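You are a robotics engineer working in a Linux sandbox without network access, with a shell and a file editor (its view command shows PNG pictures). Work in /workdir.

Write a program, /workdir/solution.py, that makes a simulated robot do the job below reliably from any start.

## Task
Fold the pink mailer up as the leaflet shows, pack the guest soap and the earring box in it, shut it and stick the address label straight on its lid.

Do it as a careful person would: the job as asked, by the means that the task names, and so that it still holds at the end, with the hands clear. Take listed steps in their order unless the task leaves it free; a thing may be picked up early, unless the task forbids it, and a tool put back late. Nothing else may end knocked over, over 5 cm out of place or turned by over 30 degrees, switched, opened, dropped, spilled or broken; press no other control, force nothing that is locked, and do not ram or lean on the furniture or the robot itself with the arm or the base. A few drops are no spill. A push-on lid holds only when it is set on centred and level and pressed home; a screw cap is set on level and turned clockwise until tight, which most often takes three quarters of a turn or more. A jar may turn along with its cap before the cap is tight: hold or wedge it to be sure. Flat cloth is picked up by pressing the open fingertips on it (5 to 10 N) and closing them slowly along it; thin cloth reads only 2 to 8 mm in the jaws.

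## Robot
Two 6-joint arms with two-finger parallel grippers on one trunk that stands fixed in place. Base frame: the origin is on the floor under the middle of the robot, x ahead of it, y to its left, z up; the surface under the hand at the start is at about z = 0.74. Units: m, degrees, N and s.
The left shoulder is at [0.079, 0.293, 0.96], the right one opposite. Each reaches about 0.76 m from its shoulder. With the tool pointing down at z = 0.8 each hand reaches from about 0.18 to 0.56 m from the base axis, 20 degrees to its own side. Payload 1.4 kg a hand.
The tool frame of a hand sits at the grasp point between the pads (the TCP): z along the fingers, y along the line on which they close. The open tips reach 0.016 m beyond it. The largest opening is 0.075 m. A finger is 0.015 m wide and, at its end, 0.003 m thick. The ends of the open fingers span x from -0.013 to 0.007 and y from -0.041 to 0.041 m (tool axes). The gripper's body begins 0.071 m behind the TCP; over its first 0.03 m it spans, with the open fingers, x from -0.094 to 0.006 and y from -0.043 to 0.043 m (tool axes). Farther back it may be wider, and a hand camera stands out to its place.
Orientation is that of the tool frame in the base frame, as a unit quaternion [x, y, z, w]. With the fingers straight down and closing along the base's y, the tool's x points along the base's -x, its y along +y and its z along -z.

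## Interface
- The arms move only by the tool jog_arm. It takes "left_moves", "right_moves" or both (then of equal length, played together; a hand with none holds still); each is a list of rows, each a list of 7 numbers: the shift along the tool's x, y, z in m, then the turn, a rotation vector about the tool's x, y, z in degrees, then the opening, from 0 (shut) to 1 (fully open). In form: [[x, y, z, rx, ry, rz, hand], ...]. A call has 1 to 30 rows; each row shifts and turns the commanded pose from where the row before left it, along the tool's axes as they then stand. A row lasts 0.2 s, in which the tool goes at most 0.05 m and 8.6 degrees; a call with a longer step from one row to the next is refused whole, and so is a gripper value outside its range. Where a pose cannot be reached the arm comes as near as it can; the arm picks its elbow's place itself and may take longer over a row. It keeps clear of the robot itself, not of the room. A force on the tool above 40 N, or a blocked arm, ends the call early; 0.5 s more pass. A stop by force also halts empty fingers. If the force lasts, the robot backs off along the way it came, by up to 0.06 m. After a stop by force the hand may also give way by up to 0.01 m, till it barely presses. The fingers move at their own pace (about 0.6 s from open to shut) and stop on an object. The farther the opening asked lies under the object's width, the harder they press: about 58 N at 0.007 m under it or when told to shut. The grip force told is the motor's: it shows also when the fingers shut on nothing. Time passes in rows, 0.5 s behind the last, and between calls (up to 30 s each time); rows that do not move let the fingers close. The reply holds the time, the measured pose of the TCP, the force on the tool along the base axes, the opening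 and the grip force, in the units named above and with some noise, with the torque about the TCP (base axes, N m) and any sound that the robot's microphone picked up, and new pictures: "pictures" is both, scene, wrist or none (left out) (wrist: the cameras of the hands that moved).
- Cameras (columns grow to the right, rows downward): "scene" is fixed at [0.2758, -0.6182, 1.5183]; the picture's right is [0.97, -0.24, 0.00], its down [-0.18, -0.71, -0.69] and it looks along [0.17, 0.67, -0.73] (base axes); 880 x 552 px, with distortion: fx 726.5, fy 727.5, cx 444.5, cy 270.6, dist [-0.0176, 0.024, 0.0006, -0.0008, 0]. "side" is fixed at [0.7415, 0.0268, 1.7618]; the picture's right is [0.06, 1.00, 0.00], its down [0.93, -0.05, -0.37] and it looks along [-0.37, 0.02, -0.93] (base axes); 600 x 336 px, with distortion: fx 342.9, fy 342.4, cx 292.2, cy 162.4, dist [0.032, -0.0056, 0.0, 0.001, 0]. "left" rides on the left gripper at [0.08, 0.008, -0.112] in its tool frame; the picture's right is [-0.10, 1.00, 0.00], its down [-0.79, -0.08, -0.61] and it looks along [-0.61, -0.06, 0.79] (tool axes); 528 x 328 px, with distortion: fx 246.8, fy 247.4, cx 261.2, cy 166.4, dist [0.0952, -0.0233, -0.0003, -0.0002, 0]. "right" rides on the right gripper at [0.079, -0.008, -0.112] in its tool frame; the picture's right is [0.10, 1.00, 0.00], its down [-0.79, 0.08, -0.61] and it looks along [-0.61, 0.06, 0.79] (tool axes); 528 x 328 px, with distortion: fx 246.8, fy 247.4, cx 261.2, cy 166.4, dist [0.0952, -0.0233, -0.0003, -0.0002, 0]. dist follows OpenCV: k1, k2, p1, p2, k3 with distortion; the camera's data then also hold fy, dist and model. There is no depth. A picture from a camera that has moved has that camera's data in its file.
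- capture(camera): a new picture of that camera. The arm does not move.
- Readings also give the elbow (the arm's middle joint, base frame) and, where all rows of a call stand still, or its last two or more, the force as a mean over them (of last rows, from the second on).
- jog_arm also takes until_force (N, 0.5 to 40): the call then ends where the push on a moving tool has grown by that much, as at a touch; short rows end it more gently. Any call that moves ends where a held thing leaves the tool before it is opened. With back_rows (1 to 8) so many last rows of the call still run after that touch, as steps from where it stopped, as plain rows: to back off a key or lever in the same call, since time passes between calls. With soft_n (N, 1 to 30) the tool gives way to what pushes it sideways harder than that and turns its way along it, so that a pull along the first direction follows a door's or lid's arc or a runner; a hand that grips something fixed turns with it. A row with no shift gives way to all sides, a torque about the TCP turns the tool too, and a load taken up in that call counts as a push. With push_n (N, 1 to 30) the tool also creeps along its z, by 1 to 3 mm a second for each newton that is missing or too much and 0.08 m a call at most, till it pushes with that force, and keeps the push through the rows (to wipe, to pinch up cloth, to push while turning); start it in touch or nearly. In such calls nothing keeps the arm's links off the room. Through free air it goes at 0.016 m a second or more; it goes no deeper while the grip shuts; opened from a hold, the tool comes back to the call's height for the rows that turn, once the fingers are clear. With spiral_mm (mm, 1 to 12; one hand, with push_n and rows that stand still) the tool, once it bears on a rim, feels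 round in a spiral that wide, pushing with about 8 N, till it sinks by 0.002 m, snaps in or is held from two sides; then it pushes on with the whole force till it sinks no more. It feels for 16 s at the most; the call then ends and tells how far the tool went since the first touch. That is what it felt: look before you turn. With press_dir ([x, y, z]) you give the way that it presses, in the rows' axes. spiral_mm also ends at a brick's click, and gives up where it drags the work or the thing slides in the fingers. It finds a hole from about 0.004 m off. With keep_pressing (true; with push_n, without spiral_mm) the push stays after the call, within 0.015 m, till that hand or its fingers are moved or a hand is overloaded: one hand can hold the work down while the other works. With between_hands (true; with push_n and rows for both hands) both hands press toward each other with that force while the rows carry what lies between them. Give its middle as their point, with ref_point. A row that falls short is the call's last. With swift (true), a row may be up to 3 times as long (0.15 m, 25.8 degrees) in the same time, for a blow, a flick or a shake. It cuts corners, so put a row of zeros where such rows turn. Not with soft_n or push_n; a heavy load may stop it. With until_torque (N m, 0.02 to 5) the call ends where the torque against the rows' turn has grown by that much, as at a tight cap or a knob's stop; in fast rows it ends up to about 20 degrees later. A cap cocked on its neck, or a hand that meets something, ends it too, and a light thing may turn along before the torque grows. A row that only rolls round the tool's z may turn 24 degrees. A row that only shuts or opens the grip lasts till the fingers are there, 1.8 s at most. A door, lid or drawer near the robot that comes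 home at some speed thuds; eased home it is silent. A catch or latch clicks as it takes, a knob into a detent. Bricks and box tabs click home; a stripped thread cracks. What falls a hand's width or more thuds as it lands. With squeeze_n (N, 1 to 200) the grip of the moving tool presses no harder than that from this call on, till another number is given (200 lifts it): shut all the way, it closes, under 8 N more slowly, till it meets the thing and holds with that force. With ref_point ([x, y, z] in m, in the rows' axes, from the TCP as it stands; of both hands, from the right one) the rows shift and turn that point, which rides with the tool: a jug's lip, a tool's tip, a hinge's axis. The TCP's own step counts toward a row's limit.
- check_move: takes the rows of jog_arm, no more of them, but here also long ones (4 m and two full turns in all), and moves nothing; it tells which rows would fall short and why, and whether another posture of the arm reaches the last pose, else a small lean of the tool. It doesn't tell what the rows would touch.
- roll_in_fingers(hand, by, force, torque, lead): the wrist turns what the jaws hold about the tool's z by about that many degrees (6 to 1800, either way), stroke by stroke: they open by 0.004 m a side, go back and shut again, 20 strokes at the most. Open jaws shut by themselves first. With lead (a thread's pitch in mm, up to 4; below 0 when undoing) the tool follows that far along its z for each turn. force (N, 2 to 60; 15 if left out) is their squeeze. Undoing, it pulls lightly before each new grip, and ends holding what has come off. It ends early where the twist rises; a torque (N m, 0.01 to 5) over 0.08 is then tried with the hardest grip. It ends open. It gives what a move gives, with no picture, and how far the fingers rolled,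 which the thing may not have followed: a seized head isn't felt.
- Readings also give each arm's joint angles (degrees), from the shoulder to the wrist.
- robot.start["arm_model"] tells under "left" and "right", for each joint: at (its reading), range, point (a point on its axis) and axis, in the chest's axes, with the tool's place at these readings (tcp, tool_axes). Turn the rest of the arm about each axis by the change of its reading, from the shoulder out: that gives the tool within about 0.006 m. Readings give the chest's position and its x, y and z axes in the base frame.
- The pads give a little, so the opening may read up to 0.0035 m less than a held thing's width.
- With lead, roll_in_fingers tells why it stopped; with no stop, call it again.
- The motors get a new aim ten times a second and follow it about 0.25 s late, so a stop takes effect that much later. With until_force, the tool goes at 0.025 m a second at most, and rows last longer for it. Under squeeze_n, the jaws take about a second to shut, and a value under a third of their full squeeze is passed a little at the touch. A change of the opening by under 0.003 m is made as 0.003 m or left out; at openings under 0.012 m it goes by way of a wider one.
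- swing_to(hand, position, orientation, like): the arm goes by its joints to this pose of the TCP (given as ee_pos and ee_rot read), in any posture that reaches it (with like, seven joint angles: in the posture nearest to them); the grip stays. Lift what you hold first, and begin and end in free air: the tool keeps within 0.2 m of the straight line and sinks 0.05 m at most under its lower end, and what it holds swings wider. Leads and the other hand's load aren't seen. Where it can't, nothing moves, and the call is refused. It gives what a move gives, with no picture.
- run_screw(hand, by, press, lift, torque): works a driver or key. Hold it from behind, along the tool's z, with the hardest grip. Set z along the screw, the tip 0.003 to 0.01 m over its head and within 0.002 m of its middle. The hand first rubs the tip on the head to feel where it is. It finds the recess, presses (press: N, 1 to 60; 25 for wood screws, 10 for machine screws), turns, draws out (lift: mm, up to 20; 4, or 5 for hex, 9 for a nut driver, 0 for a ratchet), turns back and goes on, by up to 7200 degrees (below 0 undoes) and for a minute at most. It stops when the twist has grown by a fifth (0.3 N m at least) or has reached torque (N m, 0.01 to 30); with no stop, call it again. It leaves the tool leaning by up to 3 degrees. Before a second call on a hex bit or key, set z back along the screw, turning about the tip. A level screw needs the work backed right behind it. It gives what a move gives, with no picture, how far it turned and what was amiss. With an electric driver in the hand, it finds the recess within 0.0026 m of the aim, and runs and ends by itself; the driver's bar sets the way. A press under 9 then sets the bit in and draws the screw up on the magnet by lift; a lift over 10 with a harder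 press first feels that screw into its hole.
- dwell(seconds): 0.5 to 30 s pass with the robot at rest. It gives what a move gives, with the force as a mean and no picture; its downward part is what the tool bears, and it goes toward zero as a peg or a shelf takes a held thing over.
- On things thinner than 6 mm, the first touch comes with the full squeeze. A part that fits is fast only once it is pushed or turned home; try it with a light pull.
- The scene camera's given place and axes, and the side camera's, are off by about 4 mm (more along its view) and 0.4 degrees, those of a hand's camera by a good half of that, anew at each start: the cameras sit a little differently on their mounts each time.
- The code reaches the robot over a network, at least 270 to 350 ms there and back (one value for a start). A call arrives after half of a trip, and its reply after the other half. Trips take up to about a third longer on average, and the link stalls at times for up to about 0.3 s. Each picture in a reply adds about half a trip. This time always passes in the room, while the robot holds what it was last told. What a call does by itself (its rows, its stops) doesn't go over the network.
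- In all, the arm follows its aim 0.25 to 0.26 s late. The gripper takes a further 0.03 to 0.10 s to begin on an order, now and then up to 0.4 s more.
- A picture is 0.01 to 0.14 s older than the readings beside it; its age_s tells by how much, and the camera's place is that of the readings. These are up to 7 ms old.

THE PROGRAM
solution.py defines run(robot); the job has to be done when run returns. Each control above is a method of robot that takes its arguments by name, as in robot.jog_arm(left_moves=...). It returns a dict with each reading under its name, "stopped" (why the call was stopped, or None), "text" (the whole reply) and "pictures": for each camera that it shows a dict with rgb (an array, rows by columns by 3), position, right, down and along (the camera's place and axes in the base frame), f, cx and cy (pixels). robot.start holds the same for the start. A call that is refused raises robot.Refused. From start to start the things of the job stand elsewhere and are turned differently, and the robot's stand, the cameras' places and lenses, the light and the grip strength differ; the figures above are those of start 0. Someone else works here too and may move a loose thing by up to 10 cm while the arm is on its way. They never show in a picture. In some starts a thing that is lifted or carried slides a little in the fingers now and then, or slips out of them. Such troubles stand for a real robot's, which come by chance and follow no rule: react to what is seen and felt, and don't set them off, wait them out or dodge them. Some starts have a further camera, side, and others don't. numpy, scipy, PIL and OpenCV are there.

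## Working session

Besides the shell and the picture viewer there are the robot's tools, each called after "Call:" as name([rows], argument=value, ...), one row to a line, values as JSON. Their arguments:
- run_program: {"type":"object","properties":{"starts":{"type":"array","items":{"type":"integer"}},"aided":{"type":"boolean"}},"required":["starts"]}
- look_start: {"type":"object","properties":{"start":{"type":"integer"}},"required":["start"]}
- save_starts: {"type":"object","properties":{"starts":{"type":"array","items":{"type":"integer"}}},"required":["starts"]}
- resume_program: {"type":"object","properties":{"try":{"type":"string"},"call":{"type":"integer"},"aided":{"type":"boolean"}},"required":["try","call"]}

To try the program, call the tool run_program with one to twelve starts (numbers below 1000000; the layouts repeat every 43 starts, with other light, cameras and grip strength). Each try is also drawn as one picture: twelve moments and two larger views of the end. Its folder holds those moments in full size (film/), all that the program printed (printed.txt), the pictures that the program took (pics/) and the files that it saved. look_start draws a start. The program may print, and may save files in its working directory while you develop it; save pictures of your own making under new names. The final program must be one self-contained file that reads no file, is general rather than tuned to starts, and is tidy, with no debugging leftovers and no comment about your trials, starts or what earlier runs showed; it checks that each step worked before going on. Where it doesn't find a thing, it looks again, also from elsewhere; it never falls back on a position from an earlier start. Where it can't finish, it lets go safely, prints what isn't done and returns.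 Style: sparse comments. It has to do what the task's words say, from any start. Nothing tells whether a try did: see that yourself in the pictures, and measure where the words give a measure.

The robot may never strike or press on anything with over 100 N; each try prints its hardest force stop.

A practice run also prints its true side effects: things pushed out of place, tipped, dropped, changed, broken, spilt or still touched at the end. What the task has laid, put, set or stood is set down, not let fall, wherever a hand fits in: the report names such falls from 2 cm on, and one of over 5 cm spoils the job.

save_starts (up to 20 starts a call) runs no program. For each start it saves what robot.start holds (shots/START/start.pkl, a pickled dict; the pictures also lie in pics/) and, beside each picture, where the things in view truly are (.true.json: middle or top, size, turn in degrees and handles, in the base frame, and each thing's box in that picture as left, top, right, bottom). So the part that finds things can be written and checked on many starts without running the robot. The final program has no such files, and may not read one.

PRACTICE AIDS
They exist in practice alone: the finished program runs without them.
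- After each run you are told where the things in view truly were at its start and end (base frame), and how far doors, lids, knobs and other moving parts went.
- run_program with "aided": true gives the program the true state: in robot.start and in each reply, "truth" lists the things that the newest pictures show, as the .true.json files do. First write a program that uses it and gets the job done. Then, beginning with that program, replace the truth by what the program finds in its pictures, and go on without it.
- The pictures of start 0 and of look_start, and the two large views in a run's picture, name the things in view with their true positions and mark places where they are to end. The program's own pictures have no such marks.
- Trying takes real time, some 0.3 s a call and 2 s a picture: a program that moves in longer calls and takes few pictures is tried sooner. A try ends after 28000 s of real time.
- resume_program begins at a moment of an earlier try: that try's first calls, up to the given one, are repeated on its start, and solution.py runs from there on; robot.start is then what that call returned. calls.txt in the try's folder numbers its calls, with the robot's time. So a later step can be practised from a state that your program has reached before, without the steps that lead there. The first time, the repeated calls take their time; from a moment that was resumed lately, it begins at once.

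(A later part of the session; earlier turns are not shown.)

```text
truly, at the end (base frame, m): pink mailer middle [0.416, 0.056, 0.741], turned -95.0 degrees; pink mailer inside top [0.42, 0.056, 0.743], turned -95.0 degrees; earring box middle [0.419, 0.024, 0.752], turned 174.0 degrees; address label middle [0.415, 0.032, 0.802], turned -95.0 degrees; pink mailer right wall top middle [0.408, -0.034, 0.802], turned to 94.1 degrees (shut 90.0, open 0.0); pink mailer left wall top middle [0.425, 0.146, 0.803], turned to 81.7 degrees (shut 90.0, open 0.0); pink mailer right front ear middle [0.379, -0.031, 0.771], turned to 89.5 degrees (shut 90.0, open 0.0); pink mailer right outer wall middle [0.408, -0.037, 0.772], turned to 89.6 degrees (shut 90.0, open 0.0); pink mailer left front ear middle [0.396, 0.148, 0.771], turned to 89.5 degrees (shut 90.0, open 0.0); pink mailer right inner wall middle [0.408, -0.03, 0.772], turned to 85.2 degrees (shut 90.0, open 0.0); pink mailer right lid wing middle [0.411, -0.021, 0.778], turned to 103.2 degrees (shut 90.0, open 0.0); pink mailer left outer wall middle [0.425, 0.149, 0.772], turned to 89.6 degrees (shut 90.0, open 0.0); pink mailer left inner wall middle [0.424, 0.142, 0.774], turned to 97.5 degrees (shut 90.0, open 0.0); pink mailer left lid wing middle [0.425, 0.133, 0.778], turned to 102.1 degrees (shut 90.0, open 0.0); pink mailer right back ear middle [0.436, -0.036, 0.77], turned to 89.5 degrees (shut 90.0, open 0.0); pink mailer left back ear middle [0.453, 0.143, 0.77], turned to 89.5 degrees (shut 90.0, open 0.0)
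truly, parts that move: pink mailer front wall turns from 90 (shut) to 0 (open) degrees: 0 at the start, 0 to 149.5 on the way, 89.2 at the end; pink mailer right front ear turns from 90 (shut) to 0 (open) degrees: -0 at the start, -39.1 to 172 on the way, 89.5 at the end; pink mailer left front ear turns from 90 (shut) to 0 (open) degrees: -0 at the start, -39.1 to 172 on the way, 89.5 at the end; pink mailer right outer wall turns from 90 (shut) to 0 (open) degrees: -0 at the start, -0 to 90.4 on the way, 89.6 at the end; pink mailer right wall top turns from 90 (shut) to 0 (open) degrees: -0 at the start, -0.1 to 99 on the way, 94.1 at the end; pink mailer left inner wall turns from 90 (shut) to 0 (open) degrees: -0 at the start, -0 to 110.5 on the way, 97.5 at the end; pink mailer left wall top turns from 90 (shut) to 0 (open) degrees: -0 at the start, -0 to 99.1 on the way, 81.7 at the end; pink mailer left outer wall turns from 90 (shut) to 0 (open) degrees: -0 at the start, -0 to 90.4 on the way, 89.6 at the end
The mailer is packed, shut and labelled.

start 602: the program ran to its end; ended at 746 s after 245 calls; force stops 0; side effects: none; picture: runs/084_start602/film.png
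truly, at the start (base frame, m): pink mailer middle [0.386, -0.06, 0.741], turned -70.0 degrees; guest soap middle [0.367, 0.275, 0.749], turned 19.0 degrees; pink mailer inside top [0.39, -0.059, 0.743], turned -70.0 degrees; earring box middle [0.305, 0.379, 0.749], turned 116.0 degrees; address label middle [0.537, -0.235, 0.815], turned -65.0 degrees; pink mailer front wall middle [0.309, -0.089, 0.741], turned to 0.0 degrees (shut 90.0, open 0.0); pink mailer left front ear middle [0.271, 0.017, 0.741], turned to -0.0 degrees (shut 90.0, open 0.0); pink mailer right front ear middle [0.35, -0.194, 0.741], turned to -0.0 degrees (shut 90.0, open 0.0); pink mailer left inner wall middle [0.319, 0.119, 0.741], turned to -0.0 degrees (shut 90.0, open 0.0); pink mailer left outer wall middle [0.343, 0.056, 0.741], turned to -0.0 degrees (shut 90.0, open 0.0); pink mailer right outer wall middle [0.429, -0.176, 0.741], turned to -0.0 degrees (shut 90.0, open 0.0); pink mailer left wall top middle [0.331, 0.088, 0.741], turned to -0.0 degrees (shut 90.0, open 0.0); pink mailer back wall middle [0.463, -0.031, 0.741], turned to -0.0 degrees (shut 90.0, open 0.0); pink mailer right wall top middle [0.441, -0.208, 0.741], turned to -0.0 degrees (shut 90.0, open 0.0); pink mailer left back ear middle [0.422, 0.073, 0.741], turned to 0.0 degrees (shut 90.0, open 0.0); pink mailer right back ear middle [0.501, -0.137, 0.741], turned to 0.0 degrees (shut 90.0, open 0.0)
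truly, at the end (base frame, m): pink mailer middle [0.418, 0.012, 0.741], turned -36.0 degrees; guest soap middle [0.391, 0.04, 0.752], turned 55.0 degrees; pink mailer inside top [0.42, 0.015, 0.743], turned -36.0 degrees; earring box middle [0.443, 0.004, 0.752], turned -126.0 degrees; address label middle [0.434, 0.005, 0.802], turned -35.0 degrees; pink mailer left wall top middle [0.345, 0.065, 0.803], turned to 80.9 degrees (shut 90.0, open 0.0); pink mailer left back ear middle [0.361, 0.088, 0.77], turned to 89.5 degrees (shut 90.0, open 0.0); pink mailer left outer wall middle [0.342, 0.067, 0.772], turned to 89.6 degrees (shut 90.0, open 0.0); pink mailer left lid wing middle [0.356, 0.058, 0.778], turned to 102.0 degrees (shut 90.0, open 0.0); pink mailer left inner wall middle [0.348, 0.062, 0.774], turned to 98.4 degrees (shut 90.0, open 0.0); pink mailer front wall middle [0.388, -0.03, 0.772], turned to 89.3 degrees (shut 90.0, open 0.0); pink mailer tuck flap middle [0.389, -0.028, 0.771], turned to 88.1 degrees (shut 90.0, open 0.0); pink mailer left front ear middle [0.328, 0.041, 0.771], turned to 89.8 degrees (shut 90.0, open 0.0); pink mailer back wall middle [0.447, 0.053, 0.772], turned to 91.2 degrees (shut 90.0, open 0.0); pink mailer lid middle [0.418, 0.012, 0.8], turned to 91.5 degrees (shut 90.0, open 0.0); pink mailer right front ear middle [0.474, -0.064, 0.771], turned to 89.6 degrees (shut 90.0, open 0.0)
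truly, parts that move: pink mailer front wall turns from 90 (shut) to 0 (open) degrees: 0 at the start, 0 to 150.2 on the way, 89.3 at the end; pink mailer left front ear turns from 90 (shut) to 0 (open) degrees: -0 at the start, -42.1 to 172 on the way, 89.8 at the end; pink mailer right front ear turns from 90 (shut) to 0 (open) degrees: -0 at the start, -42.1 to 172 on the way, 89.6 at the end; pink mailer left inner wall turns from 90 (shut) to 0 (open) degrees: -0 at the start, -0 to 112.5 on the way, 98.4 at the end; pink mailer left outer wall turns from 90 (shut) to 0 (open) degrees: -0 at the start, -0 to 90.4 on the way, 89.6 at the end; pink mailer right outer wall turns from 90 (shut) to 0 (open) degrees: -0 at the start, -0 to 90.4 on the way, 89.6 at the end; pink mailer left wall top turns from 90 (shut) to 0 (open) degrees: -0 at the start, -0.1 to 99 on the way, 80.9 at the end; pink mailer back wall turns from 90 (shut) to 0 (open) degrees: -0 at the start, -0 to 92.2 on the way, 91.2 at the end
The mailer is packed, shut and labelled.
```

```bash
cd /workdir; cmp solution.py dev/final_084.py && echo same; python3 /tmp/ends.py 084; cat /tmp/ends.py; ls runs/084_start575/pics | wc -l; ls runs/084_start575/film; ls runs | tail -3
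```

```text
same
import sys,glob,cv2,numpy as np
ims=[]
for d in sorted(glob.glob(f'/workdir/runs/{sys.argv[1]}_*')):
    f=sorted(glob.glob(d+'/pics/*_right.png'))[-1]; g=sorted(glob.glob(d+'/pics/*_left.png'))[-1]
    a=np.vstack([cv2.imread(x)[0:190,100:428] for x in (f,g)]); cv2.putText(a,d.split('start')[1],(4,16),0,.6,(0,255,255),2); ims.append(a)
ims+=[ims[0]*0]*3
cv2.imwrite('/workdir/out/a.png',np.vstack([np.hstack(ims[i:i+4]) for i in range(0,len(ims)-3,4)]))
706
00_0s.png
01_32s.png
02_84s.png
03_124s.png
04_228s.png
05_325s.png
06_517s.png
07_718s.png
08_891s.png
09_1051s.png
10_1297s.png
11_1465s.png
084_start601
084_start602
zz
```

View /workdir/out/a.png

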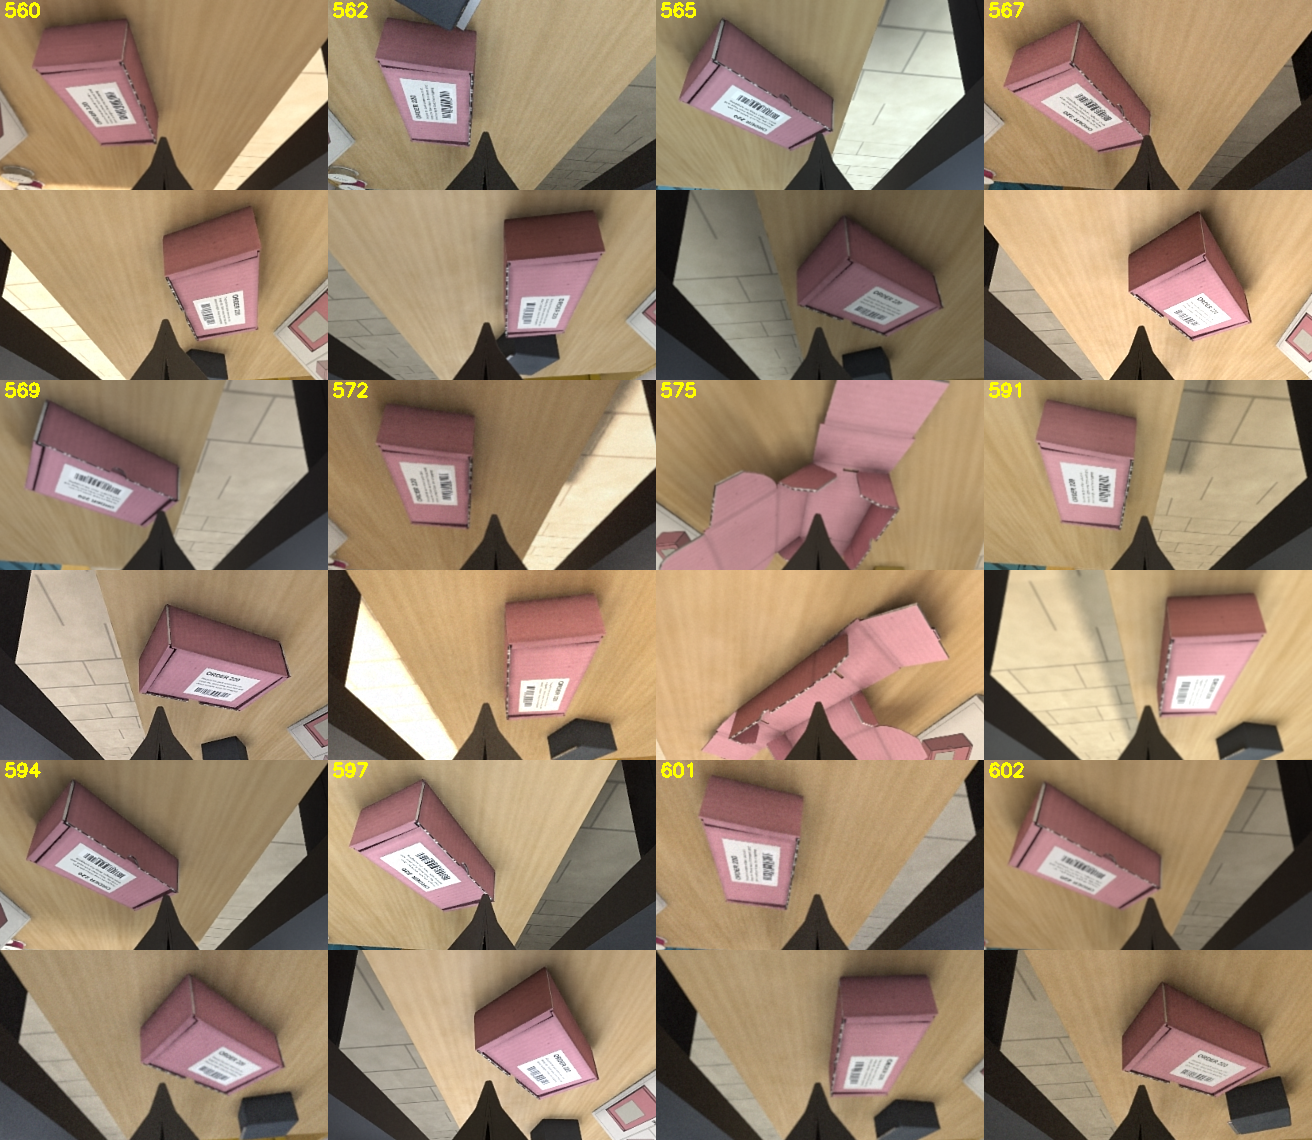

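```bash
cd /workdir; python3 - <<'E'
import glob,cv2,numpy as np
rows=[]
for n in (572,594,601):
    F=sorted(glob.glob(f'runs/084_start{n}/film/*.png')); print(n,[f.split('/')[-1] for f in F])
    ims=[]
    for f in F[7:11]:
        a=cv2.resize(cv2.imread(f),(440,276),interpolation=cv2.INTER_AREA); cv2.putText(a,f'{n} '+f.split('/')[-1][:-4],(4,16),0,.55,(0,255,255),2); ims.append(a)
    rows.append(np.hstack(ims))
F=sorted(glob.glob('runs/084_start575/film/*.png')); ims=[]
for f in (F[4],F[5],F[6],F[11]):
    a=cv2.resize(cv2.imread(f),(440,276),interpolation=cv2.INTER_AREA); cv2.putText(a,'575 '+f.split('/')[-1][:-4],(4,16),0,.55,(0,255,255),2); ims.append(a)
rows.append(np.hstack(ims))
cv2.imwrite('out/b.png',np.vstack(rows))
ims=[]
for n in (572,594,601):
    P=sorted(glob.glob(f'runs/084_start{n}/pics/*_left.png')); k=len(P)
    sel=[P[int(k*s)] for s in (0.70,0.74,0.78,0.82)]
    r=[]
    for f in sel:
        a=cv2.resize(cv2.imread(f),(440,273),interpolation=cv2.INTER_AREA); cv2.putText(a,f'{n} '+f.split('/')[-1][:-4],(4,16),0,.55,(0,255,255),2); r.append(a)
    ims.append(np.hstack(r))
cv2.imwrite('out/c.png',np.vstack(ims))
E
cat /tmp/lab.py | head -20
```

```text
572 ['00_0s.png', '01_20s.png', '02_60s.png', '03_87s.png', '04_118s.png', '05_152s.png', '06_244s.png', '07_309s.png', '08_387s.png', '09_480s.png', '10_680s.png', '11_780s.png']
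594 ['00_0s.png', '01_20s.png', '02_58s.png', '03_83s.png', '04_126s.png', '05_160s.png', '06_234s.png', '07_331s.png', '08_467s.png', '09_584s.png', '10_773s.png', '11_856s.png']
601 ['00_0s.png', '01_20s.png', '02_51s.png', '03_86s.png', '04_116s.png', '05_167s.png', '06_212s.png', '07_274s.png', '08_340s.png', '09_448s.png', '10_556s.png', '11_691s.png']
import sys,glob,re,pickle,numpy as np
sys.path.insert(0,'/workdir/dev')
from first import *
for d in sorted(sum([glob.glob(f'/workdir/runs/{a}*') for a in sys.argv[1:]],[])):
    S=pickle.load(open(d+'/states.pkl','rb')); out=[]; M=None; head=''; seen=set()
    L=pickle.load(open(d+'/log.pkl','rb'))
    first=next((e['n'] for e in L if e['tag'].startswith('lay_label')),None)
    if first is None: continue
    for e in L:
        T={t['name']:t for t in e.get('truth') or []}; M=T.get('pink mailer',M)
        if e['n']<=first or not e['tag'].startswith(('lay_label','watch','smooth')) or 'address label' not in T or 'right_moves' not in e['kw'] and not e['tag'].startswith('smooth'): continue
        P=lambda t:pose(1000*np.array(t['centre']),rot(Z*t['yaw']))
        D=inv(P(M))@P(T['address label']); j=Job.__new__(Job); j.__dict__.update(pickle.loads(S[e['n']])); j.reply=e
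        s=f"({D[0,3]-20:.0f},{D[1,3]:.0f},{wrap(yaw_of(D),180):.0f})"
        if j.label_axes is not None:
            R=j.label_axes; tip=at(inv(j.M@LABEL_PLACE)@j.tool('right'),TIP); miss=tip-label_tab(R)-(4,2,0)
            dm=offset(inv(j.M)@j.bias@flat_pose(*P(M)[:2,3],M['yaw'])) if hasattr(j,'bias') else np.zeros(6)
            head=f"z{np.round(R[:,2],1)} x{R[0,0]:.0f}"; s+=f"tip{miss[0]:.0f},{miss[1]:.0f}"
        out.append(s)
    print(d[-3:],head,f'Merr{dm[0]:.0f},{dm[1]:.0f}',' '.join(out[:5]+out[-1:]),flush=True)
```

View /workdir/out/b.png

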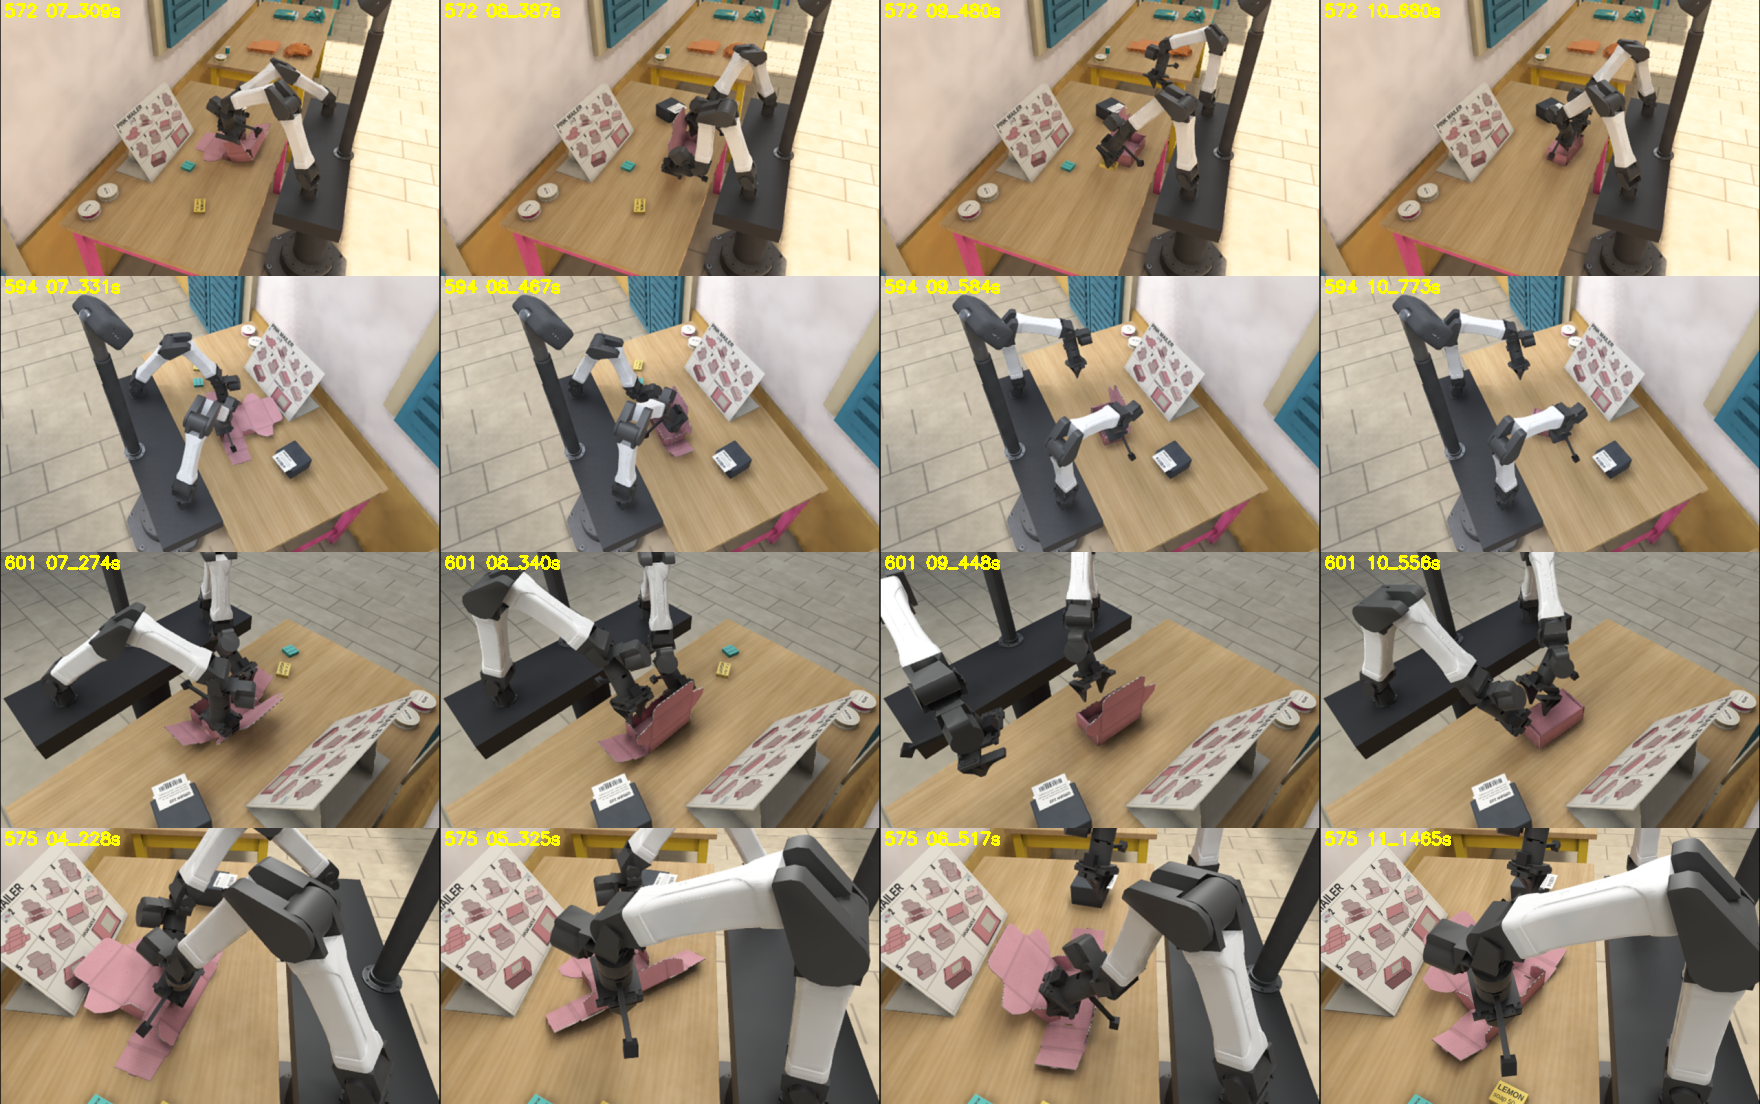

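View /workdir/out/c.png

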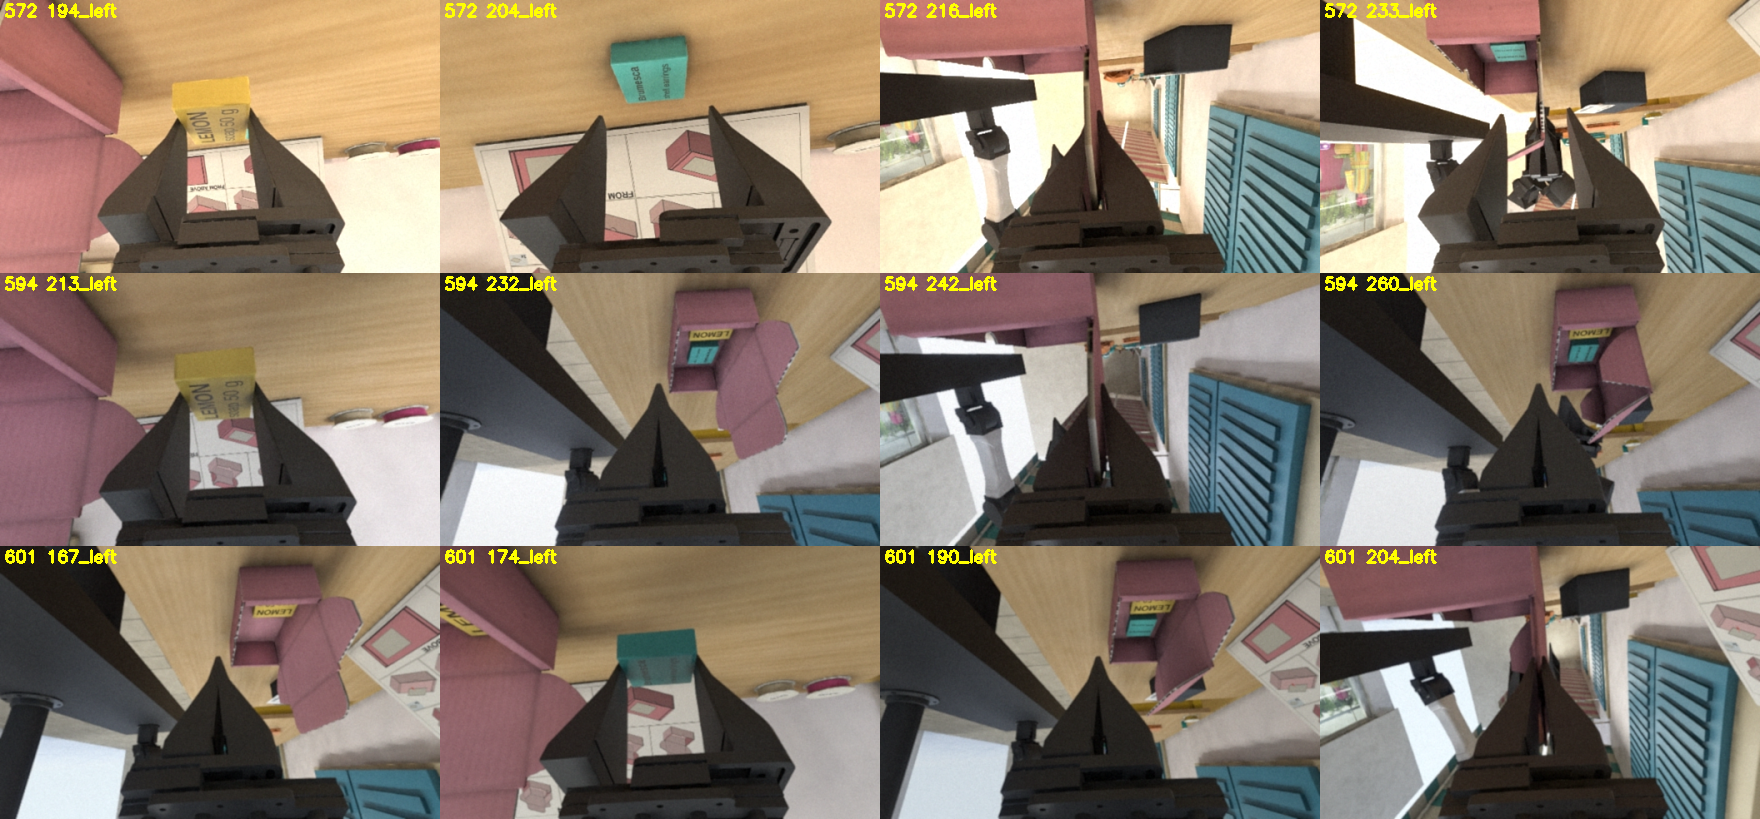

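```bash
cd /workdir; python3 - <<'E'
import glob,cv2,numpy as np
P=[f for f in sorted(glob.glob('runs/084_start572/pics/*_left.png')) if 196<=int(f.split('/')[-1][:3])<=215][:8]
Q=sorted(glob.glob('runs/084_start575/pics/*_left.png')); Q=[Q[int(len(Q)*s)] for s in (0.24,0.30,0.36,0.42)]
def im(f):
    a=cv2.resize(cv2.imread(f),(440,273),interpolation=cv2.INTER_AREA); cv2.putText(a,f.split('start')[1][:3]+' '+f.split('/')[-1][:-4],(4,16),0,.55,(0,255,255),2); return a
A=[im(f) for f in P]; A+=[A[0]*0]*(-len(A)%4); A+=[im(f) for f in Q]
cv2.imwrite('out/c.png',np.vstack([np.hstack(A[i:i+4]) for i in range(0,len(A),4)]))
E
cmp solution.py runs/084_start602/solution.py && echo "solution.py is the file that was run"; grep -nE "^(import|from) " solution.py; grep -nE "open\(|pickle|truth|/workdir" solution.py | head
```

```text
solution.py is the file that was run
2:import itertools
3:import re
5:import cv2
6:import numpy as np
7:from scipy.ndimage import grey_erosion, map_coordinates
8:from scipy.optimize import least_squares
9:from scipy.spatial.transform import Rotation
```

View /workdir/out/c.png

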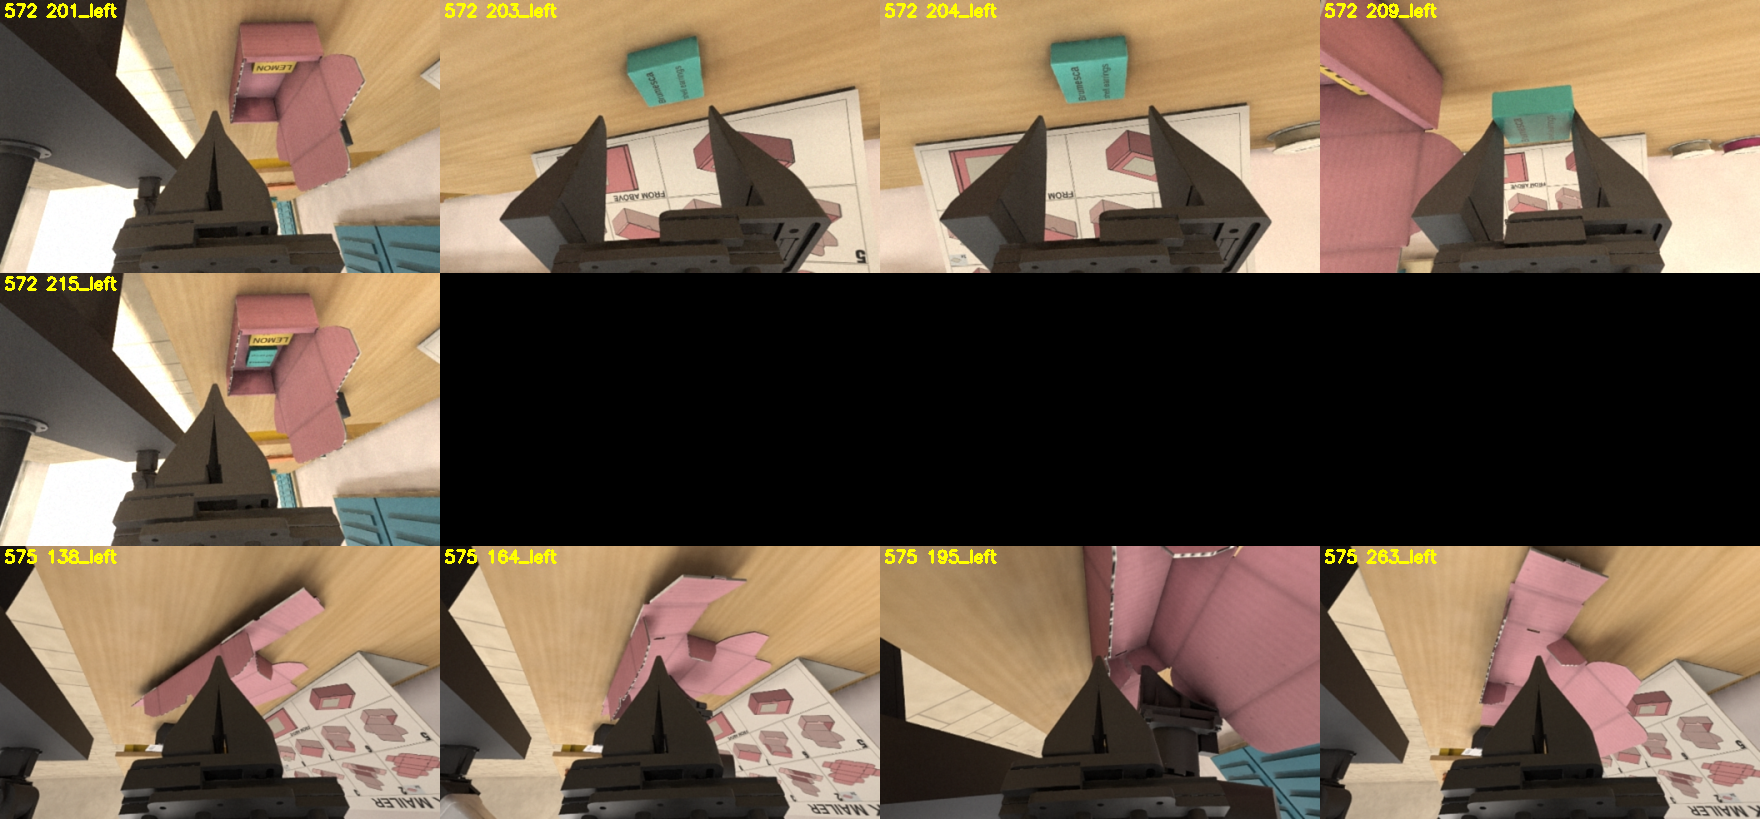

